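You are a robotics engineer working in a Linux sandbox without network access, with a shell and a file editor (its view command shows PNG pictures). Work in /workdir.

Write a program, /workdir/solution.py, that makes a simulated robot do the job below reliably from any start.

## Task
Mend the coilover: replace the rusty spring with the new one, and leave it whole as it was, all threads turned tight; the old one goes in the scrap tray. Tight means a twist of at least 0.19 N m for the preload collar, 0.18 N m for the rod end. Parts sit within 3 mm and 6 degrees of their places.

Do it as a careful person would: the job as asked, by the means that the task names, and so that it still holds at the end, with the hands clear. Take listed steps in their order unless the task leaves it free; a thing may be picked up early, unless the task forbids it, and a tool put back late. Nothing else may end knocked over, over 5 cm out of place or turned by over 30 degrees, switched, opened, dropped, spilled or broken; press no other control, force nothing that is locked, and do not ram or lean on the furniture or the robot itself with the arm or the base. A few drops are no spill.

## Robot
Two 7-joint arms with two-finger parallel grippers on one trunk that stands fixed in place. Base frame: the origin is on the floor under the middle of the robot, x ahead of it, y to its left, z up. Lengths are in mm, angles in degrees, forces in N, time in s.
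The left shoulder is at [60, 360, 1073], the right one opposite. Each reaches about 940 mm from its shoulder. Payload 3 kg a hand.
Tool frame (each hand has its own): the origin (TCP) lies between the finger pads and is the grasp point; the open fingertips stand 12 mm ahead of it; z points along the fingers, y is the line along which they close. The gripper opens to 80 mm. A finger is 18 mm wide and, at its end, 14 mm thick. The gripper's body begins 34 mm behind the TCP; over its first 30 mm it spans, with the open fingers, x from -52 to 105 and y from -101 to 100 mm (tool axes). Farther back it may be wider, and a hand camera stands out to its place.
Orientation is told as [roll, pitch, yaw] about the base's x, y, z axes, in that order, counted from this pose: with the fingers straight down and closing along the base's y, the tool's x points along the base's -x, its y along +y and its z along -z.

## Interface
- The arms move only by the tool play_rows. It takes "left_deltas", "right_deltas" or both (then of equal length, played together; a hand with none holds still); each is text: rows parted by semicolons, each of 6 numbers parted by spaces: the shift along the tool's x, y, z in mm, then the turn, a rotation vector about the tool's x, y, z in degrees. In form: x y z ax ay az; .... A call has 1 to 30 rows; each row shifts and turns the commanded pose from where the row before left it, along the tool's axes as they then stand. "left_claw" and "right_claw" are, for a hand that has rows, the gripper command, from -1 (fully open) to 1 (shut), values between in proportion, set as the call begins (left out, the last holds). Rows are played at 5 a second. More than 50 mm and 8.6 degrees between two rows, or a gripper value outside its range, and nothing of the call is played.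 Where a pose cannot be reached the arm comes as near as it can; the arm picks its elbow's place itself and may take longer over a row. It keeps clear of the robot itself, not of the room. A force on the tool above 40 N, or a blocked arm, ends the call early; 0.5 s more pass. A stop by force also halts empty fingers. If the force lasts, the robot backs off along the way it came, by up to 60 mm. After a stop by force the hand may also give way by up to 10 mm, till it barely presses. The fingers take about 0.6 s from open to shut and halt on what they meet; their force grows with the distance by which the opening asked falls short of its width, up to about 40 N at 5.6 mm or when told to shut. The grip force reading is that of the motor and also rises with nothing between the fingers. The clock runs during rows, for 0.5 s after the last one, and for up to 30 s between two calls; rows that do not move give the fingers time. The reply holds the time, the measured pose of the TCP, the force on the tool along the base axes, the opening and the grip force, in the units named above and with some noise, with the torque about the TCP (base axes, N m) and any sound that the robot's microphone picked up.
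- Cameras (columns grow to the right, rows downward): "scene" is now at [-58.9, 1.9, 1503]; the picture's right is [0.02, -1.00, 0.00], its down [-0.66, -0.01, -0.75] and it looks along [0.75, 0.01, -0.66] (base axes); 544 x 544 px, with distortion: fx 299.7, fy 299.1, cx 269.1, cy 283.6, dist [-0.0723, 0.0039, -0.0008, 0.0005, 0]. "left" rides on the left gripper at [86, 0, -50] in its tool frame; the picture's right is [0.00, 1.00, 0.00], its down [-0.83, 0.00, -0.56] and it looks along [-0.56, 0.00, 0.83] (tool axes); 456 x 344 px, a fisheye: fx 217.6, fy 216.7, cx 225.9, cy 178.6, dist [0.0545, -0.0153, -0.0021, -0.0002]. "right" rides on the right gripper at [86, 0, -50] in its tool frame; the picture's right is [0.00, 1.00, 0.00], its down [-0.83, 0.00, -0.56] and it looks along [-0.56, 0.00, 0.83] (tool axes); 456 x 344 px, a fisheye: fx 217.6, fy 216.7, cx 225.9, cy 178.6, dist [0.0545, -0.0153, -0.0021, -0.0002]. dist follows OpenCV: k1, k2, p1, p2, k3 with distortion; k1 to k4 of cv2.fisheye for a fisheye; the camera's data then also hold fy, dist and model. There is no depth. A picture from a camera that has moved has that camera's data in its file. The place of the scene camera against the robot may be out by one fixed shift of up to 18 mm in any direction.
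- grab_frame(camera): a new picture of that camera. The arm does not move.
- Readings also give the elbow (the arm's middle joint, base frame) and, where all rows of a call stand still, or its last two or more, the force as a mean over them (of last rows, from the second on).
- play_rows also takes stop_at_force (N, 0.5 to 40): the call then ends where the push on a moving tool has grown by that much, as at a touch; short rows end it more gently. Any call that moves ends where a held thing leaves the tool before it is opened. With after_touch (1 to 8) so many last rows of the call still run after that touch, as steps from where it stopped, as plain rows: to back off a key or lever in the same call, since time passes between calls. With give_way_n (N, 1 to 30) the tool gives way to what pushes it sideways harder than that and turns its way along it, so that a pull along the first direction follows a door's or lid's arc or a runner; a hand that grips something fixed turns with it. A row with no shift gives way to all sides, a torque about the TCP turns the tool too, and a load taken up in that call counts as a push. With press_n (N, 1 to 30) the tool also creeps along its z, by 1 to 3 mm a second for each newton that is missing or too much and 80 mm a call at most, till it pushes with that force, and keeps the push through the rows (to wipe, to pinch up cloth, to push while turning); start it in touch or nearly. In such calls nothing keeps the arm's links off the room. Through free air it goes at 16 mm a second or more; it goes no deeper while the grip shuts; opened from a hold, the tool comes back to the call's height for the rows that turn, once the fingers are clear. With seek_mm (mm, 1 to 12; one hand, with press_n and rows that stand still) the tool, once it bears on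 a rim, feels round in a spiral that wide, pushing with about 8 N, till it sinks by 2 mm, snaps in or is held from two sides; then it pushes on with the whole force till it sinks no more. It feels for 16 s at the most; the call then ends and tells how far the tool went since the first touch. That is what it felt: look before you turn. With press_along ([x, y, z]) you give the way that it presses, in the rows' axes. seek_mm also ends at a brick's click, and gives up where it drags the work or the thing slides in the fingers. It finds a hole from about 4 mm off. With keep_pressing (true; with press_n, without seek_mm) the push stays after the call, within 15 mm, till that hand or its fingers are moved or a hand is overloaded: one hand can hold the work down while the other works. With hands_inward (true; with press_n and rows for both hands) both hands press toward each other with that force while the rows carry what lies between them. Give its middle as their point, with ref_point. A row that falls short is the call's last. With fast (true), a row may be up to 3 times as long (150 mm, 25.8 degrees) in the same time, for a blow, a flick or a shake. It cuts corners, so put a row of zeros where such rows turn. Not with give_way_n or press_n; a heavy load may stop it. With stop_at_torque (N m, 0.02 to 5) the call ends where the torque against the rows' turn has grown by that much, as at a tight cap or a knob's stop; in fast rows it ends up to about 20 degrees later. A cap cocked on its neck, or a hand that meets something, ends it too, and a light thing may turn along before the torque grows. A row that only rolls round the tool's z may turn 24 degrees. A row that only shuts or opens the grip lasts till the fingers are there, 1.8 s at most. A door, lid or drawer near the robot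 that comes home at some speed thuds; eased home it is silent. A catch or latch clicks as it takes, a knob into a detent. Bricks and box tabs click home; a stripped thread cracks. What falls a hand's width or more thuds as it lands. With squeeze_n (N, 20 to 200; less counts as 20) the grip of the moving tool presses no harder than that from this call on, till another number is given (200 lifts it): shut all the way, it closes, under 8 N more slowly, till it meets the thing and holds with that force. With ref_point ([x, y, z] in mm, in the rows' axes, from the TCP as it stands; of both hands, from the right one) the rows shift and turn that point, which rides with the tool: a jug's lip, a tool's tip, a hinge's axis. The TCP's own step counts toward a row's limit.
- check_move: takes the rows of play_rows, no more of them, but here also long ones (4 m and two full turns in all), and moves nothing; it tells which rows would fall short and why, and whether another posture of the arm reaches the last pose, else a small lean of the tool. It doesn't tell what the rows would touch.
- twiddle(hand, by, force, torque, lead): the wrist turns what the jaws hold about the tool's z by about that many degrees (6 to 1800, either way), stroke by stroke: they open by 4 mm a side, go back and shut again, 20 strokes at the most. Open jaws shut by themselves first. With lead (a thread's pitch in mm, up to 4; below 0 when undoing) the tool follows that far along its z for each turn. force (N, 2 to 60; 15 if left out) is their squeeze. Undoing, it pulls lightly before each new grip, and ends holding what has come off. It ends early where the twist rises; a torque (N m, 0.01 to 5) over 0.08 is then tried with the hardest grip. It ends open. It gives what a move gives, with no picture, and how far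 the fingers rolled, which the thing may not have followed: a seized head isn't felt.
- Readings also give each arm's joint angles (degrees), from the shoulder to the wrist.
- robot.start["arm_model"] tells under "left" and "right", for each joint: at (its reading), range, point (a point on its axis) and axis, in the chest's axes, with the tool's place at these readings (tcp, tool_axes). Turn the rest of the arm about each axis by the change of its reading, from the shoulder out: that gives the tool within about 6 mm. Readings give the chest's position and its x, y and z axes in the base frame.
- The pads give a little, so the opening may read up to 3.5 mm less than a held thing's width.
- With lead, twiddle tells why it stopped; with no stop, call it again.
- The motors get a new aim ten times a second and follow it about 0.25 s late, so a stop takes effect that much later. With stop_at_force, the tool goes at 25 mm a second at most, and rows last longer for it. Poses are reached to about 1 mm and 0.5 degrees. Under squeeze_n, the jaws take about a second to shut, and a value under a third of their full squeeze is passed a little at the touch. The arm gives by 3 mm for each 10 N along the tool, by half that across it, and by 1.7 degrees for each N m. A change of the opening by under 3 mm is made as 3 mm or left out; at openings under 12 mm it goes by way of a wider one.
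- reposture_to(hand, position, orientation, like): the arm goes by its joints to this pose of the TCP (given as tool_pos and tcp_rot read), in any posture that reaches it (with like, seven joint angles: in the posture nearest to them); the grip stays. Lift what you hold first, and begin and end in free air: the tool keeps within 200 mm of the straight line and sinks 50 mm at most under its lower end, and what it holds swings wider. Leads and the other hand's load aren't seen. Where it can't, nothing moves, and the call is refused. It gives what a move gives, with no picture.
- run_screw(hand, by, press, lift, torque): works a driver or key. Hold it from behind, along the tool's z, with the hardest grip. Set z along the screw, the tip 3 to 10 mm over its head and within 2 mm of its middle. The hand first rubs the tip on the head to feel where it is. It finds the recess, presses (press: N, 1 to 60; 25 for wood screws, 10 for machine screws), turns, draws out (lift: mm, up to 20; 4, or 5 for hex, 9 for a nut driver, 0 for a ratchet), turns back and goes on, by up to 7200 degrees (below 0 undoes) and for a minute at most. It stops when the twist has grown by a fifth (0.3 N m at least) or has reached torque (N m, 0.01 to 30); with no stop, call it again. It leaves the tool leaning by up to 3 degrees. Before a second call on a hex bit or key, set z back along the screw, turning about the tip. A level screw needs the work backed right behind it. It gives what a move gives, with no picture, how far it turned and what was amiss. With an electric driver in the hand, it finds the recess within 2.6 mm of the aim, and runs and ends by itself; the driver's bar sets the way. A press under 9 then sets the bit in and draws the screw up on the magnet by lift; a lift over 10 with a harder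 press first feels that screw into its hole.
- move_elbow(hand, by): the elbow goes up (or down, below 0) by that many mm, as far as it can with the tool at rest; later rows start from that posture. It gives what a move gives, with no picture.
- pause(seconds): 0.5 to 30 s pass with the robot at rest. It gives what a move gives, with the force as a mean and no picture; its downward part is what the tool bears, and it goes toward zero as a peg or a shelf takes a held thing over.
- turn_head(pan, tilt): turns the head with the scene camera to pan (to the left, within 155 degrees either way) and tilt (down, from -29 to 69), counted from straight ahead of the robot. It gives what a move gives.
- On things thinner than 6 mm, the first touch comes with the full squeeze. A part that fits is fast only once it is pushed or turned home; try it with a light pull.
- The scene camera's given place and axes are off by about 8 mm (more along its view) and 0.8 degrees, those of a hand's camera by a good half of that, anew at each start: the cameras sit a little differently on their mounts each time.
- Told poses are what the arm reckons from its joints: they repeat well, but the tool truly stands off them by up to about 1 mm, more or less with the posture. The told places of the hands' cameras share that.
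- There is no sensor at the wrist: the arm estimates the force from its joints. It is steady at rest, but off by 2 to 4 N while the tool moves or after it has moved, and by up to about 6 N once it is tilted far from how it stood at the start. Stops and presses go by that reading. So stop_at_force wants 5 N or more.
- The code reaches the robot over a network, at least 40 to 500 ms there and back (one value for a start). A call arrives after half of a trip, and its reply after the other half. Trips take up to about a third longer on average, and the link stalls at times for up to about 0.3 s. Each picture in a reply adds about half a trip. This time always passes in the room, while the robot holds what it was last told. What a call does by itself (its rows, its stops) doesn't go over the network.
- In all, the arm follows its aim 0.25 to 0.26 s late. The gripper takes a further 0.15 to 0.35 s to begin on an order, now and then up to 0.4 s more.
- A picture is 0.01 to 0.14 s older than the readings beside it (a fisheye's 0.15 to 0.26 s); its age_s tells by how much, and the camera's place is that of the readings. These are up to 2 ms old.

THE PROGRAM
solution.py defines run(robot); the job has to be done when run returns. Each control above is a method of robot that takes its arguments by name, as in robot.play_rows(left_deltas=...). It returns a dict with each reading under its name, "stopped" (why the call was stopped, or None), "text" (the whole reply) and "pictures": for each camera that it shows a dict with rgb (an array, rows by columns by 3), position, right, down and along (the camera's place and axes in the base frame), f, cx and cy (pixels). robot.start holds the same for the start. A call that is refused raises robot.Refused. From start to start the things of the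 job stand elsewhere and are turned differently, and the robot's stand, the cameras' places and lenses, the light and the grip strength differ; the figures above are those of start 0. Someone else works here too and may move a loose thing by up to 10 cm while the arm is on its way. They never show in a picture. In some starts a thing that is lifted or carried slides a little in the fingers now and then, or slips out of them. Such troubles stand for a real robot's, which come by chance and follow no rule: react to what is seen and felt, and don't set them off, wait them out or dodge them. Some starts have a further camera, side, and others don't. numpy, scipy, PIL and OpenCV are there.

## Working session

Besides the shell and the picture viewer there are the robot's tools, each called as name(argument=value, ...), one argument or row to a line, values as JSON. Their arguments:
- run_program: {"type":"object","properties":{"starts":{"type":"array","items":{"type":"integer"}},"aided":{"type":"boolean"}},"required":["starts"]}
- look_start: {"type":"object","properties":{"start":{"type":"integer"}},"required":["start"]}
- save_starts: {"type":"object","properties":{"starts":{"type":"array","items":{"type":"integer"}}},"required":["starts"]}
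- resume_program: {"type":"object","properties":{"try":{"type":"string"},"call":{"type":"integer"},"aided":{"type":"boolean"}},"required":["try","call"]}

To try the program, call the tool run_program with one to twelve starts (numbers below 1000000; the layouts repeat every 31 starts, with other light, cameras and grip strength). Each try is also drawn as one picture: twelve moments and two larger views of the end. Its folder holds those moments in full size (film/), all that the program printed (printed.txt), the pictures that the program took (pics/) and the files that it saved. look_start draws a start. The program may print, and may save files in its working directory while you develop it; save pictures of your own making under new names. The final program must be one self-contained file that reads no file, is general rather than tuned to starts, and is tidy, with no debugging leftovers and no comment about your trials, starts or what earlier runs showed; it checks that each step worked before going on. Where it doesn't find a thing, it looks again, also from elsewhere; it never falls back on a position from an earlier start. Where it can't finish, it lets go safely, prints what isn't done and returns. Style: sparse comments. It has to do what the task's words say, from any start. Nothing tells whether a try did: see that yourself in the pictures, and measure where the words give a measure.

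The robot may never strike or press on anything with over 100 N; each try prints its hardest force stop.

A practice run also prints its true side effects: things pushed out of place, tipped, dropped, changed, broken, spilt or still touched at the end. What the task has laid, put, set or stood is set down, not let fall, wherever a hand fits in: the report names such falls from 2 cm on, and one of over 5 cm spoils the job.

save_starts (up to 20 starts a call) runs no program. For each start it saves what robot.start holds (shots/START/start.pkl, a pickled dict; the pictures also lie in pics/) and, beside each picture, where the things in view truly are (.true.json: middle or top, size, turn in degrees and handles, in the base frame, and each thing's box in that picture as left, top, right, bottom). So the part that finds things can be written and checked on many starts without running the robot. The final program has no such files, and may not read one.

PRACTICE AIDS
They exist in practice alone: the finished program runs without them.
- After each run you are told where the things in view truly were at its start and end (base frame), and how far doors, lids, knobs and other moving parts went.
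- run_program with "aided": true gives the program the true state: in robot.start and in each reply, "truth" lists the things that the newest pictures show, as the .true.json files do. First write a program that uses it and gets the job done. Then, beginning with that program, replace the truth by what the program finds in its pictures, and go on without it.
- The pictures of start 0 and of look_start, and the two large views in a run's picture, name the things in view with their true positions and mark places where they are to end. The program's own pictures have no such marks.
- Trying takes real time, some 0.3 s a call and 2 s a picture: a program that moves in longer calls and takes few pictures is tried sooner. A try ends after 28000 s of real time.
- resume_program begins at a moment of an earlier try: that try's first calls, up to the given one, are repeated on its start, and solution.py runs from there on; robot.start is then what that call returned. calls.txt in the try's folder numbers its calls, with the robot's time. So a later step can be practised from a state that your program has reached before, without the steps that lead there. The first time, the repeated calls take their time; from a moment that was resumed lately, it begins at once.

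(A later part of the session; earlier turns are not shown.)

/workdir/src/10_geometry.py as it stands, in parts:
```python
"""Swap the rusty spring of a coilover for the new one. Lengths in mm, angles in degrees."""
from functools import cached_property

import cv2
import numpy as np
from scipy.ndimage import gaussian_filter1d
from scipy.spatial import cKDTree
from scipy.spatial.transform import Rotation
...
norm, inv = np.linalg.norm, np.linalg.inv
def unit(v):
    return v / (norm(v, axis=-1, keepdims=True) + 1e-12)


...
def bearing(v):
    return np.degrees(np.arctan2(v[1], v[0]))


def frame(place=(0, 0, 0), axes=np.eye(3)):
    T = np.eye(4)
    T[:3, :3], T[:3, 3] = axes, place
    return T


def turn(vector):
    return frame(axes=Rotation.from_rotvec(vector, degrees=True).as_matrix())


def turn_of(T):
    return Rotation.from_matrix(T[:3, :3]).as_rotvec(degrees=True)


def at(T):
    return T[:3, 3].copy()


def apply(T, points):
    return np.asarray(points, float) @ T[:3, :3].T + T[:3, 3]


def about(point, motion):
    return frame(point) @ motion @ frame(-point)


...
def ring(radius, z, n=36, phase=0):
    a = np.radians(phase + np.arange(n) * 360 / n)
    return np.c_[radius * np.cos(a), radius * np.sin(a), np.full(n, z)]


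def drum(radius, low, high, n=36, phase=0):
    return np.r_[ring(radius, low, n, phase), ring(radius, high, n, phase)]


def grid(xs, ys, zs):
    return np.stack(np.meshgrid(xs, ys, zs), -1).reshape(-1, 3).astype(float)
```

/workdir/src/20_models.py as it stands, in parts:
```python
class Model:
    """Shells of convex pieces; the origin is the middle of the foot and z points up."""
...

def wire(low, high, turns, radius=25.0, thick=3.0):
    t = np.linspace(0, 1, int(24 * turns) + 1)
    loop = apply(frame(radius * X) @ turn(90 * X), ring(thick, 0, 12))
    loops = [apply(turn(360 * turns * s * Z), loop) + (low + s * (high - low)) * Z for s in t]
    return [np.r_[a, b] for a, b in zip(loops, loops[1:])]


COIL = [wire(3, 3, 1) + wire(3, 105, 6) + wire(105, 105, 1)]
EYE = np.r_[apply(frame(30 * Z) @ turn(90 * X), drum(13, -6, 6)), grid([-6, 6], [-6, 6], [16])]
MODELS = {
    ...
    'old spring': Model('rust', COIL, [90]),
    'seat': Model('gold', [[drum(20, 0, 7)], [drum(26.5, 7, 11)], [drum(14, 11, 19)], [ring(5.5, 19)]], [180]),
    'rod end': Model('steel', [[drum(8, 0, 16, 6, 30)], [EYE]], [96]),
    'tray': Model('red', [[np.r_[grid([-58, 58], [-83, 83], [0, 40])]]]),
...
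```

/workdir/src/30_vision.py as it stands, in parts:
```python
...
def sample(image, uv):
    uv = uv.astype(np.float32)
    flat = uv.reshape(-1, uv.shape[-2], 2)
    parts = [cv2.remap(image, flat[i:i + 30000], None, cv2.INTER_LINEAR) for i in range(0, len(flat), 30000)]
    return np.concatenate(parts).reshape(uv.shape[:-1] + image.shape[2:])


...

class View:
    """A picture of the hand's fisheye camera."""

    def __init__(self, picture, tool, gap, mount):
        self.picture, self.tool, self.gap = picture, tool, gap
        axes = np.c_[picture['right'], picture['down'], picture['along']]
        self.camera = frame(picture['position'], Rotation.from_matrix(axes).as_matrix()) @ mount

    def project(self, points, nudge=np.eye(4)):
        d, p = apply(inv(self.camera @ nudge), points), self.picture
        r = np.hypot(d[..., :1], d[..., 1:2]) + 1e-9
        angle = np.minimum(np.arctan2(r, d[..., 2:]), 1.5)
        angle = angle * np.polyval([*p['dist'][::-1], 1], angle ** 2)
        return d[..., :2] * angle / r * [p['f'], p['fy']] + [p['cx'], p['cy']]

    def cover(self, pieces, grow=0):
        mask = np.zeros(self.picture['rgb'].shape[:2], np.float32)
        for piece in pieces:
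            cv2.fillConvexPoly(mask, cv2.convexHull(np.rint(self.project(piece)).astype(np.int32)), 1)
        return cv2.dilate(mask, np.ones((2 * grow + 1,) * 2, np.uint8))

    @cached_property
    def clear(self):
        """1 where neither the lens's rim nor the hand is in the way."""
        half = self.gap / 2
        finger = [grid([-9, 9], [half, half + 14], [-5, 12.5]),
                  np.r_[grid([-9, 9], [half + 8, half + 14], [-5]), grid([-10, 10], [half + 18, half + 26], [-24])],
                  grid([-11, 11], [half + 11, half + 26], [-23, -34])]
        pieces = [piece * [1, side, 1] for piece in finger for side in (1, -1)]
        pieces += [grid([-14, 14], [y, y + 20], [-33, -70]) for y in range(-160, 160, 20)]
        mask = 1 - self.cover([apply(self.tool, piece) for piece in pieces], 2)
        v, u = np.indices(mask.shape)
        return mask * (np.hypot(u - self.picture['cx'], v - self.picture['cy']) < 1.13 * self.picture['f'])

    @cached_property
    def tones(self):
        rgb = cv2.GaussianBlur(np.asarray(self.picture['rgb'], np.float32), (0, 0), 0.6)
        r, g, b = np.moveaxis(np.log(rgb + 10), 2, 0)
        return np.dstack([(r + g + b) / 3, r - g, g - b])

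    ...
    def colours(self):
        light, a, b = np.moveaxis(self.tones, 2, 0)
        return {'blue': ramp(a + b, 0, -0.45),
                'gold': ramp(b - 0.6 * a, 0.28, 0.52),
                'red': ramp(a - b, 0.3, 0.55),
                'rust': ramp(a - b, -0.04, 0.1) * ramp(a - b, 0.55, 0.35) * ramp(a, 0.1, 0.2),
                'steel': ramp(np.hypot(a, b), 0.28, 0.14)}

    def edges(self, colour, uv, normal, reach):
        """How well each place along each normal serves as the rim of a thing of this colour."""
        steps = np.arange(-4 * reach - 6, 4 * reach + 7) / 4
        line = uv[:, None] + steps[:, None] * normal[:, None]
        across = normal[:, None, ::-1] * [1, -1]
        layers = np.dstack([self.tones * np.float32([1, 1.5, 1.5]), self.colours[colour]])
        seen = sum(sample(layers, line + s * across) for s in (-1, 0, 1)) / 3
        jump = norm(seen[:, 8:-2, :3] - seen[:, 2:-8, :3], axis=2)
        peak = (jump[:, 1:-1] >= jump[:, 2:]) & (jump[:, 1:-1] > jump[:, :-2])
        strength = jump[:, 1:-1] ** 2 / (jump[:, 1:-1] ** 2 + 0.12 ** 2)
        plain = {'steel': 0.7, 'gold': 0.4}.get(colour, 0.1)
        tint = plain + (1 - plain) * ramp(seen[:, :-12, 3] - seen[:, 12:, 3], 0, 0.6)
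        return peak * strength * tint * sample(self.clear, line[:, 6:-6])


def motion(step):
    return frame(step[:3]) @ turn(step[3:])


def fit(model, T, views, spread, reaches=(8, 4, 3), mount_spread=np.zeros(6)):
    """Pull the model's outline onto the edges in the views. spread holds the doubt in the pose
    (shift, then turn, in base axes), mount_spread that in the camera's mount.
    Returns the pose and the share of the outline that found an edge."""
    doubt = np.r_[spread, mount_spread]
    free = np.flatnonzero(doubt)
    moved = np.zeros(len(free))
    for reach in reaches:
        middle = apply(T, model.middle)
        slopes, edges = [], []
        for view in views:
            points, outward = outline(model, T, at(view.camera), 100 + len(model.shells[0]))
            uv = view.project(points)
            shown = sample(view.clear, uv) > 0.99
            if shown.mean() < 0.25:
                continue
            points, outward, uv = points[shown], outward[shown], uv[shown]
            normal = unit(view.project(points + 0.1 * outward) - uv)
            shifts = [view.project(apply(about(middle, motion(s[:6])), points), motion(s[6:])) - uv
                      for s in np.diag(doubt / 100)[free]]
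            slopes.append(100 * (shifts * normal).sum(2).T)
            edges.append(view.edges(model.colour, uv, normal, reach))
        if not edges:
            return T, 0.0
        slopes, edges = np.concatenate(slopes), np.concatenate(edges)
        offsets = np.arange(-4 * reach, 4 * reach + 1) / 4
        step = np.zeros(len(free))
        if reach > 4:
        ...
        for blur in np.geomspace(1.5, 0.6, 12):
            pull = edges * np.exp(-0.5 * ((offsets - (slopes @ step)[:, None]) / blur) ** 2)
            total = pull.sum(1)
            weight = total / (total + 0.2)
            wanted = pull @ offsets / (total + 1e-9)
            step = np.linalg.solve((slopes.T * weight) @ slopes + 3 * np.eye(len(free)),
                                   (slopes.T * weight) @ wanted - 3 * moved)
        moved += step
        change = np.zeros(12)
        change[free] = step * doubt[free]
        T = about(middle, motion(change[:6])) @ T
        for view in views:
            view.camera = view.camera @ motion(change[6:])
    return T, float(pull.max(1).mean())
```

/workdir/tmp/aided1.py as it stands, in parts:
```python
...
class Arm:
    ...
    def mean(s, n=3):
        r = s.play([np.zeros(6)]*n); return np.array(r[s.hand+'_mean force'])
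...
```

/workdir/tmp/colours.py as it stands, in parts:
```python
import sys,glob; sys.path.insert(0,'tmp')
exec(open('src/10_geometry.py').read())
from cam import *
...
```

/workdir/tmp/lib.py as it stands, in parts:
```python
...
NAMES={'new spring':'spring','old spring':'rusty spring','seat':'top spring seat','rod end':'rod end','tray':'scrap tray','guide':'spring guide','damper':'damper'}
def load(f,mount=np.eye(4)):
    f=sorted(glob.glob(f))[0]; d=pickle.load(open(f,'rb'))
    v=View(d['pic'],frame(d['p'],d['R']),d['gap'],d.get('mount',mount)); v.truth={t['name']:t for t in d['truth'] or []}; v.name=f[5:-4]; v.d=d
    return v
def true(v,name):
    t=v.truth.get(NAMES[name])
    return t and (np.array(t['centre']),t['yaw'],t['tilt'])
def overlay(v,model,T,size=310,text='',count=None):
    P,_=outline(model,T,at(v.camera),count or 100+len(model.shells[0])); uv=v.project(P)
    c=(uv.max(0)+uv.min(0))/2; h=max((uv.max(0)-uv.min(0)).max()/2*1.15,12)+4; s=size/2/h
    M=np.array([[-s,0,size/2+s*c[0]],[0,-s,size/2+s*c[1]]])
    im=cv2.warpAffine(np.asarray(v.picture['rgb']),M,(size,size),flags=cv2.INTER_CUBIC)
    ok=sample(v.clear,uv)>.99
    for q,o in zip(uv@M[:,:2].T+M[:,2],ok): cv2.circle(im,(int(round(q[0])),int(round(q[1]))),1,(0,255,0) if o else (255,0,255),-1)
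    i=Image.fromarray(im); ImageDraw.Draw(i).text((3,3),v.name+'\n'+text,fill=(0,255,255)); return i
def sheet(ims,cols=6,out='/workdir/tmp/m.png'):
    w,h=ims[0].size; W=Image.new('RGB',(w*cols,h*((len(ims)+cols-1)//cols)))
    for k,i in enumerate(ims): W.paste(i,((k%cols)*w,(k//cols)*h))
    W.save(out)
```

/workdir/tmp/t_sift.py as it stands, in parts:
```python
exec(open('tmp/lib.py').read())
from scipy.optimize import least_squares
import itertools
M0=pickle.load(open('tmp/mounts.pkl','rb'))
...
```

```bash
cd /workdir && python3 - <<'E'
s=open('src/30_vision.py').read()
a=s.index('class View:'); b=s.index('    def cover(')
s=s[:a]+'''class View:
    """A picture of the hand's fisheye camera. trim corrects its mount (6 values) and its lens (3)."""

    def __init__(self, picture, tool, gap, trim):
        self.picture, self.tool, self.gap = picture, tool, gap
        self.rgb = np.asarray(picture['rgb'], np.uint8)
        axes = np.c_[picture['right'], picture['down'], picture['along']]
        self.told = frame(picture['position'], Rotation.from_matrix(axes).as_matrix())
        self.adjust(trim)

    def adjust(self, trim):
        self.camera = self.told @ motion(trim[:6])
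        self.focus = (1 + trim[6]) * np.array([self.picture['f'], self.picture['fy']])
        self.centre = trim[7:] + [self.picture['cx'], self.picture['cy']] - 0.5

    def bend(self, angle):
        return angle * np.polyval([*self.picture['dist'][::-1], 1], angle ** 2)

    def project(self, points):
        d = apply(inv(self.camera), points)
        r = np.hypot(d[..., :1], d[..., 1:2]) + 1e-9
        return d[..., :2] / r * self.bend(np.minimum(np.arctan2(r, d[..., 2:]), 1.5)) * self.focus + self.centre

    def rays(self, uv):
        d, table = (uv - self.centre) / self.focus, np.linspace(0, 1.5, 400)
        angle = np.interp(norm(d, axis=1, keepdims=True), self.bend(table), table)
        return np.c_[unit(d) * np.sin(angle), np.cos(angle)] @ self.camera[:3, :3].T

'''+s[b:]
s=s.replace("self.picture['rgb'].shape[:2]","self.rgb.shape[:2]").replace("np.asarray(self.picture['rgb'], np.float32)","np.float32(self.rgb)")
s=s.replace("np.hypot(u - self.picture['cx'], v - self.picture['cy']) < 1.13 * self.picture['f']","np.hypot(u - self.centre[0], v - self.centre[1]) < 1.13 * self.focus[0]")
a=s.index('def motion('); b=s.index('    free = np.flatnonzero')
s=s[:a]+'''def calibrate(views):
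    """The trim that makes the rays to matching features meet, or None if too few match."""
    sift = cv2.SIFT_create(contrastThreshold=0.02, enable_precise_upscale=True)
    found = [sift.detectAndCompute(cv2.cvtColor(v.rgb, cv2.COLOR_RGB2GRAY),
                                   cv2.erode(np.uint8(v.clear), np.ones((9, 9)))) for v in views]
    pairs = []
    for (a, (keys_a, marks_a)), (b, (keys_b, marks_b)) in combinations(zip(views, found), 2):
        if min(len(keys_a), len(keys_b)) > 2 and norm(at(a.camera) - at(b.camera)) > 30:
            uv = [keys_a[m.queryIdx].pt + keys_b[m.trainIdx].pt
                  for m, other in cv2.BFMatcher().knnMatch(marks_a, marks_b, k=2)
                  if m.distance < 0.7 * other.distance and keys_a[m.queryIdx].size < 8]
            pairs.append((a, b, np.reshape(uv, (-1, 4))))
    if not pairs:
        return None
    doubt = np.array([4, 4, 4, 0.3, 0.3, 0.3, 0.003, 1, 1])

    def misses(x):
        for view in views:
            view.adjust(x * doubt)
        out = [0.3 * x]
        for a, b, uv in pairs:
            ray_a, ray_b, base = a.rays(uv[:, :2]), b.rays(uv[:, 2:]), unit(at(a.camera) - at(b.camera))
            lever = norm(np.c_[np.cross(base, ray_a), np.cross(base, ray_b)], axis=1)
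            out.append(a.focus[0] * (np.cross(base, ray_a) * ray_b).sum(1) / lever)
        return np.concatenate(out)

    x = np.zeros(9)
    for scale in (3, 1, 0.4):
        x = least_squares(misses, x, loss='cauchy', f_scale=scale).x
    return x * doubt if (np.abs(misses(x)) < 1).sum() > 80 else None


def fit(model, T, views, doubt, reaches=(8, 4, 3)):
    """Pull the model's outline onto the edges in the views, within the doubt about its pose (shift,
    then turn, in base axes). Returns the pose and the share of the outline that found an edge."""
    doubt = np.array(doubt, float)
'''+s[b:]
s=s.replace("view.project(apply(about(middle, motion(s[:6])), points), motion(s[6:])) - uv\n                      for s","view.project(apply(about(middle, motion(s)), points)) - uv for s")
s=s.replace('''        change = np.zeros(12)
        change[free] = step * doubt[free]
        T = about(middle, motion(change[:6])) @ T
        for view in views:
            view.camera = view.camera @ motion(change[6:])
''','''        T = about(middle, motion(step @ np.diag(doubt)[free])) @ T
''')
open('src/30_vision.py','w').write(s)
g=open('src/10_geometry.py').read()
g=g.replace("from functools import cached_property\n","from functools import cached_property\nfrom itertools import combinations\n").replace("from scipy.spatial import cKDTree","from scipy.optimize import least_squares\nfrom scipy.spatial import cKDTree")
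g=g.replace("def turn_of(T):","def motion(step):\n    return frame(step[:3]) @ turn(step[3:])\n\n\ndef turn_of(T):")
open('src/10_geometry.py','w').write(g)
l=open('tmp/lib.py').read()
l=l.replace("def load(f,mount=np.eye(4)):","TRIMS=pickle.load(open('/workdir/tmp/trims.pkl','rb')) if os.path.exists('/workdir/tmp/trims.pkl') else {}\ndef load(f):").replace("d.get('mount',mount)","d.get('trim',TRIMS.get(os.path.dirname(f),np.zeros(9)))")
open('tmp/lib.py','w').write(l)
E
cat > tmp/t_cal.py <<'E'
exec(open('tmp/lib.py').read())
M={}
for r in sorted(glob.glob('runs/00[79]_start*')):
    vs=[load(r+'/0%d_*.pkl'%k) for k in range(1,7)]; t=time.time()
    allv=[load(f) for f in sorted(glob.glob(r+'/*.pkl')) if 'held' not in f and 'scene' not in f and 'peg' not in f]
    for name,use in (('six',vs),('+lean',vs+[load(r+'/22_*'),load(r+'/29_*')]),('all',allv)):
        t=time.time(); trim=calibrate(use)
        for v in vs: v.adjust(trim)
        c=true(vs[2],'seat')[0]; T=frame([c[0]+2,c[1]-2,922]); m=MODELS['seat']
        T,q=fit(m,T,vs,[3,3,3,0,0,0])
        per=[at(fit(m,T,[v],[2,2,2,0,0,0],(3,3))[0])-at(T) for v in vs]
        print(r,name,'err',at(T)-[c[0],c[1],920],'q %.2f'%q,'trim',trim*[1,1,1,1,1,1,100,1,1],'per-view dz',np.array(per)[:,2],'%.1fs'%(time.time()-t))
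    M[r]=trim
pickle.dump(M,open('tmp/trims.pkl','wb'))
E
OMP_NUM_THREADS=1 python3 tmp/t_cal.py
```

```text
runs/007_start0 six err [-0.47  0.19 -1.06] q 0.37 trim [ 0.25  1.87 -2.86  0.2  -0.21  0.07 -0.07 -1.79 -0.53] per-view dz [-0.98 -0.52 -1.2   0.49 -0.78 -2.09] 1.4s
runs/007_start0 +lean err [-0.42  0.22 -1.83] q 0.37 trim [ 0.46  1.32 -2.75  0.22 -0.11  0.   -0.06 -1.36 -0.75] per-view dz [-0.86 -0.27 -0.87  0.78 -0.57 -1.8 ] 2.1s
runs/007_start0 all err [-0.45  0.25 -1.83] q 0.38 trim [ 0.73  1.26 -3.07  0.27 -0.04  0.03 -0.14 -0.9  -1.04] per-view dz [-0.7  -0.29 -0.65  0.97 -0.33 -1.38] 9.2s
runs/007_start15 six err [-0.03  0.66 -0.98] q 0.41 trim [ 4.19 -4.52 -4.09  0.31 -0.34  0.17  0.18 -1.04 -0.91] per-view dz [ 0.29 -0.62 -0.7   0.15 -0.7  -1.64] 1.2s
runs/007_start15 +lean err [ 0.03  0.68 -2.35] q 0.44 trim [ 4.19 -5.31 -3.75  0.21 -0.29  0.16  0.12 -0.9  -0.36] per-view dz [ 0.22 -0.47 -0.34  0.48 -0.36 -1.18] 1.9s
runs/007_start15 all err [ 0.05  0.63 -1.33] q 0.39 trim [ 3.83 -4.55 -3.31  0.05 -0.32  0.18 -0.02 -1.05  0.44] per-view dz [-0.06 -0.81 -0.91  0.   -0.81 -1.83] 10.4s
runs/009_start1 six err [ 0.9   0.42 -2.08] q 0.34 trim [ 1.98 -1.07 -9.27 -0.21  0.65 -0.24  0.28  0.42 -0.11] per-view dz [ 0.25  0.34 -0.54  1.91 -0.4  -1.25] 1.4s
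runs/009_start1 +lean err [ 1.01  0.42 -2.27] q 0.32 trim [ 2.03 -1.08 -7.78 -0.23  0.64 -0.21  0.05  0.44  0.15] per-view dz [ 0.16  0.24 -1.03  1.43 -0.85 -1.71] 2.3s
runs/009_start1 all err [ 1.03  0.38 -2.1 ] q 0.33 trim [ 1.82 -1.   -7.29 -0.18  0.43 -0.14 -0.03 -0.27 -0.06] per-view dz [-0.11  0.21 -1.35  1.21 -1.02 -1.97] 10.2s
runs/009_start10 six err [-0.88  0.06 -1.77] q 0.43 trim [ 4.66  2.27  2.6   0.63 -0.23 -0.48  0.13  0.13 -0.3 ] per-view dz [ 0.9  -0.4  -0.86  0.23 -0.24 -1.26] 1.1s
runs/009_start10 +lean err [-0.86  0.07 -2.32] q 0.44 trim [ 4.39  1.84  1.96  0.68 -0.44 -0.46  0.21 -0.73 -0.6 ] per-view dz [ 0.97 -0.32 -0.38  0.71  0.43 -0.85] 1.7s
runs/009_start10 all err [-0.89  0.04 -2.37] q 0.44 trim [ 4.59  1.89  2.92  0.62 -0.36 -0.44  0.03 -0.31 -0.29] per-view dz [ 0.98 -0.36 -0.76  0.25 -0.07 -1.12] 11.6s
runs/009_start11 six err [-0.43 -1.15 -0.72] q 0.34 trim [-1.23  2.42 -0.24 -0.1  -0.04 -0.26  0.03  0.04 -0.42] per-view dz [ 0.35 -0.52 -1.69  0.3  -1.83 -2.31] 1.5s
runs/009_start11 +lean err [-0.43 -1.12 -2.71] q 0.36 trim [-1.38  1.13 -1.44 -0.2  -0.18 -0.19  0.29 -0.49 -0.03] per-view dz [ 0.57  0.05 -0.59  1.44 -0.62 -1.08] 2.7s
runs/009_start11 all err [-0.18 -1.23 -1.89] q 0.34 trim [-2.1   1.49 -1.62 -0.05 -0.43 -0.18  0.23 -1.72 -0.89] per-view dz [ 0.63 -0.11 -0.78  1.35 -0.71 -1.3 ] 9.5s
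runs/009_start13 six err [ 0.92 -0.32 -4.16] q 0.27 trim [ 4.77 -1.8  -0.43  0.62 -1.66  0.46  0.04 -5.47 -2.15] per-view dz [-0.1  -1.48 -2.   -0.44 -2.02 -2.06] 1.3s
runs/009_start13 +lean err [ 0.74 -0.28 -4.29] q 0.26 trim [ 4.8  -2.11 -3.52  0.72 -1.65  0.43  0.43 -5.55 -2.94] per-view dz [ 0.57 -0.97 -0.48  1.08 -0.43 -1.6 ] 1.9s
runs/009_start13 all err [ 0.21  0.95 -2.81] q 0.40 trim [ 7.04 -0.14 -4.2   0.49 -0.72  0.34  0.22 -1.16 -1.5 ] per-view dz [ 0.79 -0.66 -0.31  0.91 -0.38 -1.12] 11.4s
runs/009_start2 six err [-1.42  0.81  1.06] q 0.30 trim [ 1.69  0.08 -3.48 -0.32  0.57 -0.04  0.11  2.19  1.23] per-view dz [ 0.45 -1.12 -1.84 -0.24 -2.1  -2.66] 1.2s
runs/009_start2 +lean err [-1.25  0.87 -0.21] q 0.29 trim [ 1.62 -0.97 -3.01 -0.22  0.55 -0.09  0.15  1.99  0.46] per-view dz [ 0.61 -0.94 -1.6  -0.06 -1.78 -2.31] 1.8s
runs/009_start2 all err [-0.94  0.58 -2.14] q 0.37 trim [ 0.67 -2.25 -3.62  0.02  0.19 -0.02  0.29  0.33 -0.74] per-view dz [ 1.03 -0.29 -0.59  1.04 -0.73 -1.14] 8.9s
runs/009_start4 six err [ 0.14  0.12 -1.47] q 0.35 trim [ 4.72 -3.91 -0.89 -0.07 -0.03  0.03  0.07  0.09  1.94] per-view dz [-0.37 -1.03 -0.83  0.51 -1.43 -2.13] 1.2s
runs/009_start4 +lean err [ 0.14  0.14 -2.6 ] q 0.39 trim [ 4.57 -5.03 -1.4   0.12 -0.06 -0.08  0.33 -0.29  0.66] per-view dz [ 0.07 -0.76 -0.43  1.03 -0.89 -1.47] 1.8s
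runs/009_start4 all err [ 0.19  0.12 -2.3 ] q 0.38 trim [ 4.23 -4.92 -1.36  0.19 -0.16 -0.06  0.3  -0.79  0.32] per-view dz [ 0.05 -0.8  -0.47  0.96 -1.03 -1.56] 9.0s
runs/009_start6 six err [ 0.68  0.02 -1.45] q 0.37 trim [ 5.41  2.34  2.93 -0.46 -0.19 -0.15  0.46 -0.72 -0.19] per-view dz [ 0.27 -0.47 -0.21  1.34 -0.02 -0.36] 1.3s
runs/009_start6 +lean err [ 0.71  0.09 -0.56] q 0.38 trim [ 5.96  3.23  4.73 -0.59 -0.08 -0.13  0.1  -0.01  0.79] per-view dz [-0.15 -0.96 -1.35  0.13 -1.08 -1.47] 1.9s
runs/009_start6 all err [ 0.76  0.05 -1.73] q 0.40 trim [ 5.78  2.32  4.91 -0.51 -0.25 -0.1   0.13 -0.75  0.24] per-view dz [-0.04 -0.71 -0.97  0.51 -0.69 -1.08] 10.0s
```

```bash
cd /workdir && python3 - <<'E'
s=open('src/30_vision.py').read()
s=s.replace('''trim corrects its mount (6 values) and its lens (3)."""''','''trim corrects its place on the mount."""''')
s=s.replace('''        self.adjust(trim)

    def adjust(self, trim):
        self.camera = self.told @ motion(trim[:6])
        self.focus = (1 + trim[6]) * np.array([self.picture['f'], self.picture['fy']])
        self.centre = trim[7:] + [self.picture['cx'], self.picture['cy']] - 0.5
''','''        self.focus = np.array([picture['f'], picture['fy']])
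        self.centre = np.array([picture['cx'], picture['cy']]) - 0.5
        self.adjust(trim)

    def adjust(self, trim):
        self.camera = self.told @ motion(trim)
''')
s=s.replace("doubt = np.array([4, 4, 4, 0.3, 0.3, 0.3, 0.003, 1, 1])","doubt = np.array([4, 4, 4, 0.3, 0.3, 0.3])").replace("x = np.zeros(9)","x = np.zeros(6)")
a=s.index("    @cached_property\n    def tones"); b=s.index("        return {'blue'")
s=s[:a]+'''    @cached_property
    def smooth(self):
        return cv2.GaussianBlur(np.float32(self.rgb), (0, 0), 0.6) + 10

    @cached_property
    def colours(self):
        a, b = np.moveaxis(-np.diff(np.log(self.smooth)), 2, 0)
'''+s[b:]
a=s.index("        layers = np.dstack"); b=s.index("        plain = {")
s=s[:a]+'''        seen = sum(sample(np.dstack([self.smooth, self.colours[colour]]), line + s * across) for s in (-1, 0, 1)) / 3
        jump = norm(seen[:, 8:-2, :3] - seen[:, 2:-8, :3], axis=2)
        peak = (jump[:, 1:-1] >= jump[:, 2:]) & (jump[:, 1:-1] > jump[:, :-2])
        change = np.log((seen[:, 9:-3, :3] + 1) / (seen[:, 3:-9, :3] + 1))
        contrast = change.mean(2) ** 2 + 2 * (np.diff(change) ** 2).sum(2)
        strength = contrast / (contrast + 0.12 ** 2)
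'''+s[b:]
open('src/30_vision.py','w').write(s)
l=open('tmp/lib.py').read().replace("np.zeros(9)","np.zeros(6)"); open('tmp/lib.py','w').write(l)
t=open('tmp/t_cal.py').read().replace("trim*[1,1,1,1,1,1,100,1,1]","trim"); open('tmp/t_cal.py','w').write(t)
E
rm tmp/trims.pkl; OMP_NUM_THREADS=1 python3 tmp/t_cal.py | cut -c6-
```

```text
007_start0 six err [-0.72  0.1  -0.86] q 0.32 trim [ 0.91  1.99 -3.76  0.08  0.16  0.06] per-view dz [-0.12 -0.23 -2.1  -0.83 -0.12 -1.28] 1.2s
007_start0 +lean err [-0.63  0.12 -1.21] q 0.32 trim [ 0.92  1.7  -3.51  0.06  0.19 -0.01] per-view dz [-0.14 -0.32 -2.11 -0.79 -0.06 -1.27] 1.6s
007_start0 all err [-0.69  0.09 -0.84] q 0.31 trim [ 0.95  1.94 -3.74  0.05  0.18  0.02] per-view dz [-0.07 -0.33 -2.07 -0.85 -0.11 -1.24] 6.7s
007_start15 six err [-0.35  0.52 -0.27] q 0.34 trim [ 4.32 -3.62 -3.59  0.16 -0.08  0.16] per-view dz [ 0.39 -0.81  0.06 -0.27 -0.62 -1.49] 1.2s
007_start15 +lean err [-0.24  0.46 -1.95] q 0.36 trim [ 4.4  -4.84 -3.2   0.17 -0.08  0.14] per-view dz [ 0.37 -0.57 -0.84 -0.18 -0.22 -1.16] 1.8s
007_start15 all err [-0.25  0.47 -2.1 ] q 0.35 trim [ 4.21 -5.04 -3.27  0.14 -0.09  0.17] per-view dz [ 0.46 -0.51 -1.02 -0.13 -0.11 -1.04] 6.5s
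009_start1 six err [ 0.73  0.17 -1.87] q 0.29 trim [ 1.97 -1.04 -7.57 -0.2   0.53 -0.21] per-view dz [ 0.19 -0.09 -1.19 -0.8  -0.1  -1.23] 1.2s
009_start1 +lean err [ 0.76  0.16 -2.11] q 0.29 trim [ 1.96 -1.22 -7.35 -0.2   0.53 -0.2 ] per-view dz [ 0.18 -0.14 -1.35 -0.7  -0.13 -1.33] 1.8s
009_start1 all err [ 0.71  0.14 -1.76] q 0.30 trim [ 1.9  -0.93 -7.48 -0.19  0.49 -0.15] per-view dz [ 0.1  -0.12 -1.29 -0.78 -0.29 -1.46] 6.7s
009_start10 six err [-1.15 -0.1  -1.58] q 0.36 trim [ 4.64  2.53  3.21  0.59 -0.27 -0.47] per-view dz [ 0.55 -0.32  0.1  -0.72 -0.08 -1.05] 1.2s
009_start10 +lean err [-1.12 -0.15 -1.66] q 0.37 trim [ 4.71  2.44  2.86  0.58 -0.28 -0.46] per-view dz [ 0.61 -0.24  0.13 -0.46  0.12 -0.87] 1.6s
009_start10 all err [-1.11 -0.14 -2.04] q 0.37 trim [ 4.72  2.16  2.99  0.57 -0.29 -0.44] per-view dz [ 0.68 -0.22  0.28 -0.34  0.18 -0.77] 6.6s
009_start11 six err [-0.8  -1.48 -0.34] q 0.28 trim [-1.26  2.85 -0.19 -0.17 -0.05 -0.25] per-view dz [ 0.65 -0.8  -1.56 -1.5  -1.18 -1.7 ] 1.1s
009_start11 +lean err [-0.6  -1.45 -2.6 ] q 0.30 trim [-1.    1.18  0.29 -0.19 -0.1  -0.2 ] per-view dz [ 0.61 -0.63 -1.48 -1.13 -0.63 -1.22] 1.6s
009_start11 all err [-0.72 -1.5  -0.83] q 0.30 trim [-1.22  2.39 -0.61 -0.2  -0.09 -0.18] per-view dz [ 0.76 -0.74 -1.41 -1.28 -0.81 -1.42] 6.4s
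009_start13 six err [-0.08  0.71 -3.27] q 0.34 trim [ 7.5   0.08 -2.29  0.25 -0.53  0.42] per-view dz [ 0.19 -0.5  -0.99 -1.15 -0.62 -1.2 ] 1.1s
009_start13 +lean err [-0.11  0.69 -2.54] q 0.34 trim [ 7.58  0.37 -2.97  0.18 -0.5   0.35] per-view dz [ 0.43 -0.5  -0.8  -1.09 -0.54 -1.09] 1.7s
009_start13 all err [-0.25  0.73 -1.41] q 0.32 trim [ 7.49  1.29 -3.42  0.22 -0.48  0.35] per-view dz [ 0.38 -0.6  -1.01 -1.03 -0.67 -1.21] 7.7s
009_start2 six err [-1.12  0.45 -0.82] q 0.28 trim [ 0.74 -0.99 -1.89 -0.09  0.1  -0.01] per-view dz [ 0.75 -0.74 -1.63 -0.83 -0.73 -2.  ] 1.2s
009_start2 +lean err [-1.13  0.45 -1.16] q 0.27 trim [ 0.88 -1.34 -1.74 -0.12  0.09 -0.03] per-view dz [ 0.84 -0.61 -1.62 -1.04 -0.74 -1.96] 1.7s
009_start2 all err [-1.13  0.37 -1.25] q 0.29 trim [ 0.61 -1.38 -2.34 -0.1   0.1   0.  ] per-view dz [ 0.85 -0.61 -1.48 -1.01 -0.53 -1.51] 6.9s
009_start4 six err [-0.1   0.06 -2.78] q 0.33 trim [ 4.9  -5.15 -0.13  0.32 -0.07  0.01] per-view dz [ 0.41 -0.46 -1.28 -0.21 -0.87 -1.38] 1.3s
009_start4 +lean err [-0.08  0.06 -2.87] q 0.32 trim [ 4.83 -5.33  0.18  0.28 -0.03 -0.08] per-view dz [ 0.45 -0.44 -1.42 -0.33 -0.83 -1.52] 1.9s
009_start4 all err [-0.13  0.05 -2.5 ] q 0.34 trim [ 4.57 -5.11 -0.17  0.26 -0.01 -0.05] per-view dz [ 0.53 -0.42 -1.29 -0.2  -0.93 -1.52] 7.5s
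009_start6 six err [ 0.55 -0.12 -1.48] q 0.33 trim [ 5.92  2.4   5.31 -0.46 -0.07 -0.14] per-view dz [ 0.42 -0.42 -0.5  -0.45 -0.36 -1.18] 1.2s
009_start6 +lean err [ 0.55 -0.11 -1.6 ] q 0.34 trim [ 6.03  2.39  5.49 -0.44 -0.09 -0.13] per-view dz [ 0.34 -0.46 -0.61 -0.66 -0.42 -1.17] 1.7s
009_start6 all err [ 0.58 -0.11 -1.92] q 0.34 trim [ 6.17  2.1   5.59 -0.46 -0.1  -0.11] per-view dz [ 0.44 -0.49 -0.63 -0.49 -0.22 -1.18] 7.2s
```

```bash
cd /workdir && cat > tmp/t_dims.py <<'E'
exec(open('tmp/lib.py').read())
ims=[]; r='runs/009_start10/'
m=MODELS['seat']
for k in ('15','17','20'):
    v=load(r+k+'_*'); c=true(v,'seat')[0]; T0=frame(c-9*Z); T,q=fit(m,T0,[v],[2,2,2,0,0,0]); ims.append(overlay(v,m,T,470,'%s %.2f'%(at(T)-at(T0),q),200))
m=MODELS['rod end']
vs=[load(r+'0%d_*'%k) for k in (2,3,4,5,6)]; T0=frame([808-1.1,-130.1,938])@turn(-90*Z); T,q=fit(m,T0,vs,[0,0,2,0,0,3])
ims+=[overlay(v,m,T,470,'%s %.1f %.2f'%(at(T)-at(T0),bearing(T[:,0]),q)) for v in vs[:3]]
m=MODELS['new spring']; v=load(r+'31_*'); c,yaw,_=true(v,'new spring')
res=[fit(m,frame(c-54*Z)@turn(a*Z),[v],[2,2,2,0,0,20]) for a in range(0,360,30)]; T,q=max(res,key=lambda x:x[1])
ims+=[overlay(u,m,T,470,'%s %.1f %.1f %.2f'%(at(T)-c+54*Z,bearing(T[:,0]),yaw,q),700) for u in (v,load(r+'30_*'))]
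sheet(ims,4)
E
python3 tmp/t_dims.py
```

```text
(no output)
```

View /workdir/tmp/m.png

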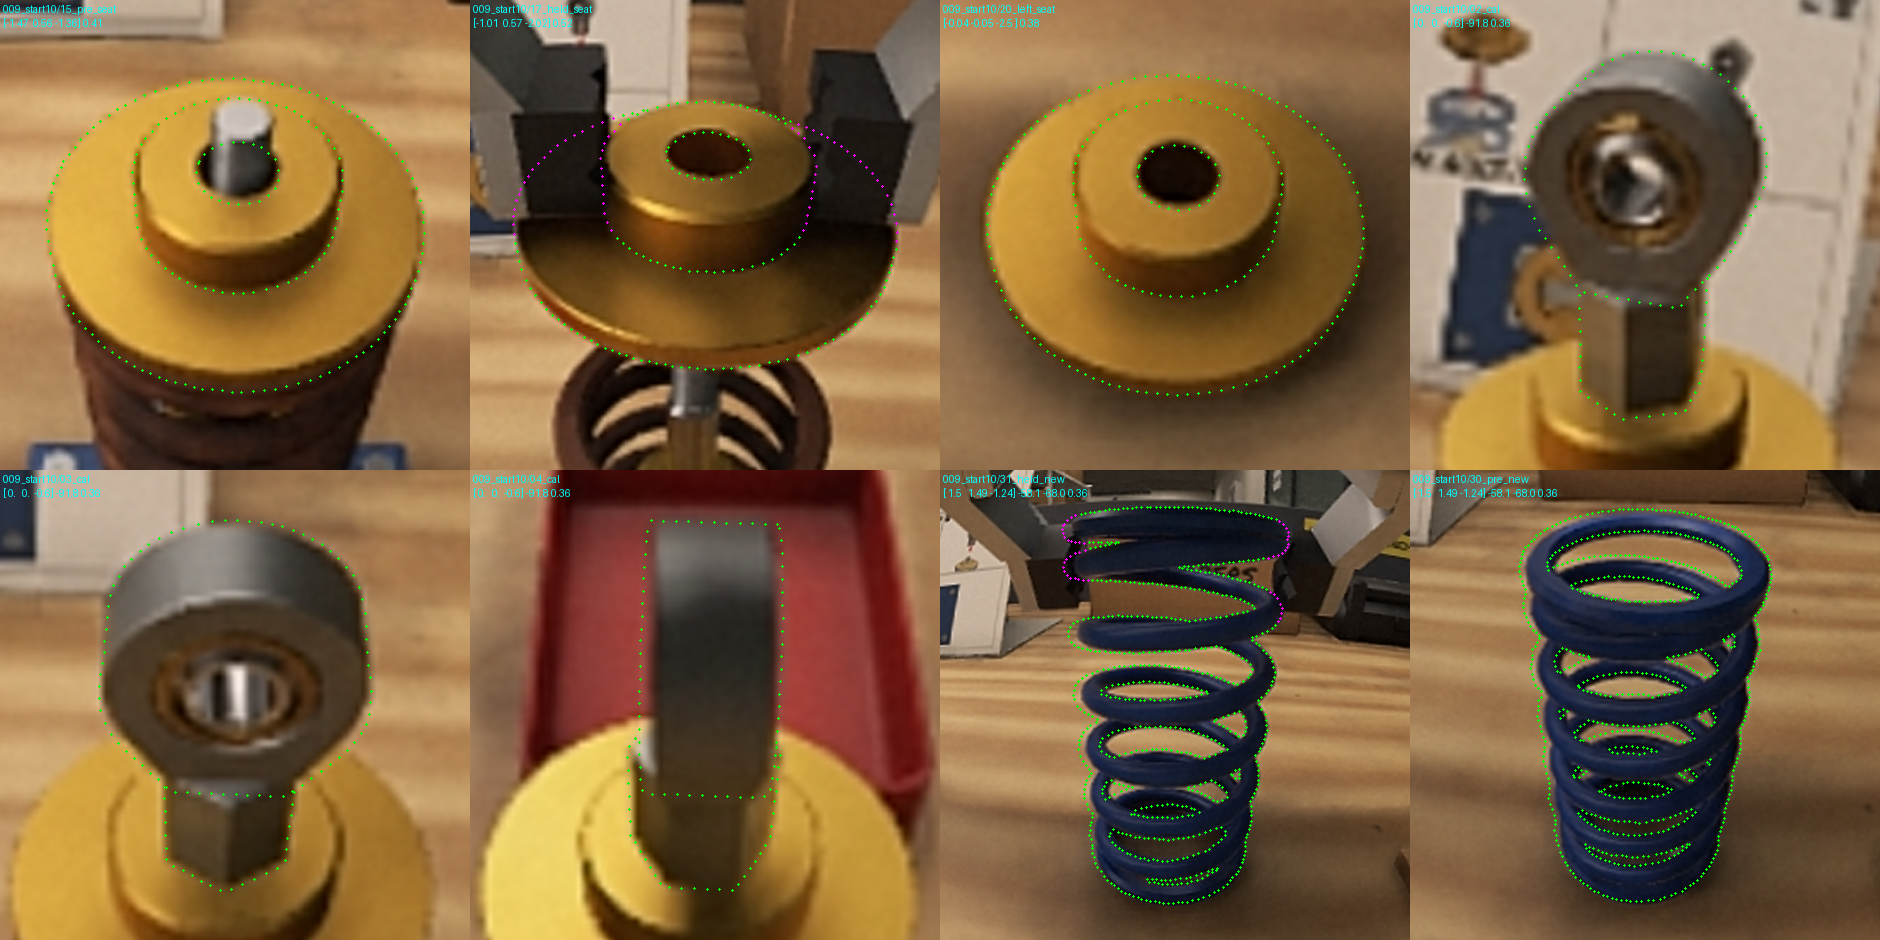

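```bash
cd /workdir && cat > tmp/t_dims2.py <<'E'
exec(open('tmp/lib.py').read())
which=sys.argv[1]
runs=['runs/009_start10/','runs/009_start13/','runs/009_start2/','runs/007_start0/']
if which=='seat':
    P=dict(r=26.3,z0=7,z1=11,rb=14,rh=5.5)
    mk=lambda r,z0,z1,rb,rh: Model('gold', [[drum(18, 0, z0)], [drum(r, z0, z1)], [drum(rb, z1, 19)], [ring(rh, 19)]])
    data=[]
    for r in runs:
        for ks in (['15'],['17'],['20'],['02','03','04','05']):
            vs=[load(r+k+'_*') for k in ks]; T0=frame(true(vs[0],'seat')[0]-9.3*Z); data.append([vs,fit(mk(**P),T0,vs,[2,2,2,0,0,0])[0],T0])
    D=[1,1,1,0,0,0]
elif which=='end':
    P=dict(r=12.8,t=5.5,rh=7.8,zh=16,w=6,ze=30)
    mk=lambda r,t,rh,zh,w,ze: Model('steel', [[drum(rh, 0, zh, 6, 30)], [np.r_[apply(frame(ze * Z) @ turn(90 * X), drum(r, -t, t)), grid([-w, w], [-t, t], [zh])]]])
    data=[]
    for r in runs+['runs/009_start6/']:
        for ks in (['02','03','04','05','06','07'],):
            vs=[load(r+k+'_*') for k in ks]; T0=frame(true(vs[0],'rod end')[0]-21.3*Z)@turn(-90*Z); data.append([vs,fit(mk(**P),T0,vs,[2,2,2,0,0,2])[0],T0])
    D=[1,1,1,0,0,2]
else:
    P=dict(R=24.5,th=3,z0=3,z1=105,top=105,turns=60)
    mk=lambda R,th,z0,z1,top,turns: Model('blue',[wire(3,3,1,R,th)+wire(z0,z1,turns/10,R,th)+wire(top,top,1,R,th)])
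    data=[]
    for r in runs:
        for ks in (['30'],['32']):
            vs=[load(r+k+'_*') for k in ks]; c,yaw,_=true(vs[0],'new spring'); T0=frame(c-54*Z)@turn((yaw+8)*Z); data.append([vs,fit(mk(**P),T0,vs,[2,2,2,0,0,10])[0],T0])
    D=[1,1,1,.5,.5,5]
def score(P,keep=False):
    m=mk(**P); out=[fit(m,T,vs,D,(3,)) for vs,T,_ in data]
    if keep:
        for d,o in zip(data,out): d[1]=o[0]
    return np.mean([o[1] for o in out])
best=score(P,True)
for st in (.5,.5,.25,.15):
    for k in P:
        for sg in (1,-1):
            while True:
                Q=dict(P); Q[k]=round(P[k]+sg*st,2); s=score(Q)
                if s<=best: break
                P=Q; best=score(P,True)
    print(which,P,best,flush=True)
for vs,T,T0 in data: print(vs[0].name,at(T)-at(T0),turn_of(T@inv(T0)))
E
export OMP_NUM_THREADS=1; (python3 tmp/t_dims2.py seat; python3 tmp/t_dims2.py end) > tmp/a.txt 2>&1 & python3 tmp/t_dims2.py spring; wait; cat tmp/a.txt
```

```text
spring {'R': 24.0, 'th': 3, 'z0': 3.5, 'z1': 105, 'top': 105, 'turns': 60} 0.5941914406658804
spring {'R': 24.0, 'th': 3, 'z0': 3.5, 'z1': 105, 'top': 105, 'turns': 60} 0.5941914406658804
spring {'R': 23.75, 'th': 3, 'z0': 4.0, 'z1': 105, 'top': 105, 'turns': 60} 0.6186904478647102
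spring {'R': 23.6, 'th': 3, 'z0': 3.85, 'z1': 104.85, 'top': 105, 'turns': 60} 0.6295032282339653
009_start10/30_pre_new [-0.11  0.81 -0.1 ] [-0.04  0.01  3.68]
009_start10/32_held_new [-0.23  0.92 -1.45] [ 0.52  0.19 -2.42]
009_start13/30_pre_new [0.79 1.69 0.13] [0.02 0.12 0.55]
009_start13/32_held_new [ 1.3   1.51 -0.98] [ 0.61  0.13 -4.21]
009_start2/30_pre_new [-0.94  0.85 -0.21] [-0.11  0.3   2.71]
009_start2/32_held_new [-0.28  0.71 -0.7 ] [-0.24 -0.06 -5.45]
007_start0/30_pre_new [-0.77  0.4   0.73] [-0.06 -0.04  3.94]
007_start0/32_held_new [-0.45  1.06 -0.22] [ 0.03  0.04 -0.47]
seat {'r': 26.3, 'z0': 6.5, 'z1': 10.5, 'rb': 14, 'rh': 5.5} 0.4142880040490606
seat {'r': 26.3, 'z0': 6.5, 'z1': 10.5, 'rb': 14, 'rh': 5.5} 0.4142880040490606
seat {'r': 26.3, 'z0': 6.5, 'z1': 10.5, 'rb': 14, 'rh': 5.25} 0.41741260080155984
seat {'r': 26.15, 'z0': 6.35, 'z1': 10.5, 'rb': 14, 'rh': 5.25} 0.4187702102868681
009_start10/15_pre_seat [-2.2   0.57  0.42] [0. 0. 0.]
009_start10/17_held_seat [-1.16  0.53 -1.46] [0. 0. 0.]
009_start10/20_left_seat [-0.34 -0.03 -1.24] [0. 0. 0.]
009_start10/02_cal [-1.09 -0.14 -1.04] [0. 0. 0.]
009_start13/15_pre_seat [-0.22  1.49 -0.07] [0. 0. 0.]
009_start13/17_held_seat [ 0.24  1.3  -0.91] [0. 0. 0.]
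009_start13/20_left_seat [ 1.21  0.72 -0.71] [0. 0. 0.]
009_start13/02_cal [-0.49  0.79 -0.47] [0. 0. 0.]
009_start2/15_pre_seat [ 1.14  0.69 -2.2 ] [0. 0. 0.]
009_start2/17_held_seat [-0.73  1.14 -0.98] [0. 0. 0.]
009_start2/20_left_seat [-0.15  0.54 -1.49] [0. 0. 0.]
009_start2/02_cal [-1.39  0.31 -0.12] [0. 0. 0.]
007_start0/15_pre_seat [ 0.82  0.61 -1.02] [0. 0. 0.]
007_start0/17_held_seat [-1.13  0.56  0.22] [0. 0. 0.]
007_start0/20_left_seat [-0.22  0.99 -0.03] [0. 0. 0.]
007_start0/02_cal [-0.82  0.22  0.19] [0. 0. 0.]
end {'r': 12.8, 't': 5.0, 'rh': 7.8, 'zh': 15.5, 'w': 6.5, 'ze': 30} 0.4400241337961033
end {'r': 12.8, 't': 5.0, 'rh': 7.8, 'zh': 16.0, 'w': 6.5, 'ze': 30} 0.4415393428432699
end {'r': 12.8, 't': 5.0, 'rh': 7.8, 'zh': 16.0, 'w': 6.5, 'ze': 30} 0.4415393428432699
end {'r': 12.8, 't': 5.0, 'rh': 7.8, 'zh': 16.0, 'w': 6.5, 'ze': 30} 0.4415393428432699
009_start10/02_cal [-0.93 -0.11 -0.77] [0.   0.   0.95]
009_start13/02_cal [-0.11  0.66 -0.01] [0.   0.   0.02]
009_start2/02_cal [-1.07  0.33 -0.13] [ 0.    0.   -2.11]
007_start0/02_cal [-0.79  0.12  0.33] [ 0.    0.   -0.72]
009_start6/02_cal [ 0.55  0.06 -0.52] [0.   0.   1.05]
```

```bash
cd /workdir && sed -i 's/radius=25.0, thick=3.0/radius=23.6, thick=3.0/; s/wire(3, 105, 6)/wire(3.5, 104.7, 6)/; s/drum(13, -6, 6)), grid(\[-6, 6\], \[-6, 6\], \[16\])/drum(12.8, -5, 5)), grid([-6.5, 6.5], [-5, 5], [16])/; s/drum(8, 0, 16, 6, 30)/drum(7.8, 0, 16, 6, 30)/; s/\[drum(20, 0, 7)\], \[drum(26.5, 7, 11)\], \[drum(14, 11, 19)\], \[ring(5.5, 19)\]/[drum(19, 0, 6.4)], [drum(26.2, 6.4, 10.5)], [drum(14, 10.5, 19)], [ring(5.25, 19)]/' src/20_models.py
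cat > tmp/t_ortho.py <<'E'
exec(open('tmp/lib.py').read())
def ortho(v,o,ex,ey,h,S,step=10):
    u,w=np.meshgrid(np.arange(-h,h,1/S),np.arange(-h,h,1/S)); im=cv2.remap(v.rgb,v.project(o+u[...,None]*ex+w[...,None]*ey).astype(np.float32),None,cv2.INTER_CUBIC)
    im=(255*(im/255.)**.75).astype(np.uint8)
    for a in range(-h,h+1,step):
        for b in range(-h,h+1,step): cv2.circle(im,(int((a+h)*S),int((b+h)*S)),2 if a%50==0 and b%50==0 else 0,(0,255,0),-1)
    return Image.fromarray(im)
r='runs/009_start10/'
ims=[ortho(load(r+'03_*'),np.array([807,-130,746.]),-Y,-X,100,3),ortho(load(r+'03_*'),np.array([821,85,780.]),-Y,-X,100,3)]
for f,c in (('runs/009_start2/35_*',None),('runs/009_start13/23_*',None),('runs/009_start13/28_*',None),('runs/009_start2/31_*',None)):
    v=load(f); c=true(v,'damper')[0]*[1,1,0]+850*Z; u=unit((c-at(v.camera))*[1,1,0]); ims.append(ortho(v,c,np.cross(u,Z),-Z,100,3))
sheet(ims,3)
E
python3 tmp/t_ortho.py
```

```text
(no output)
```

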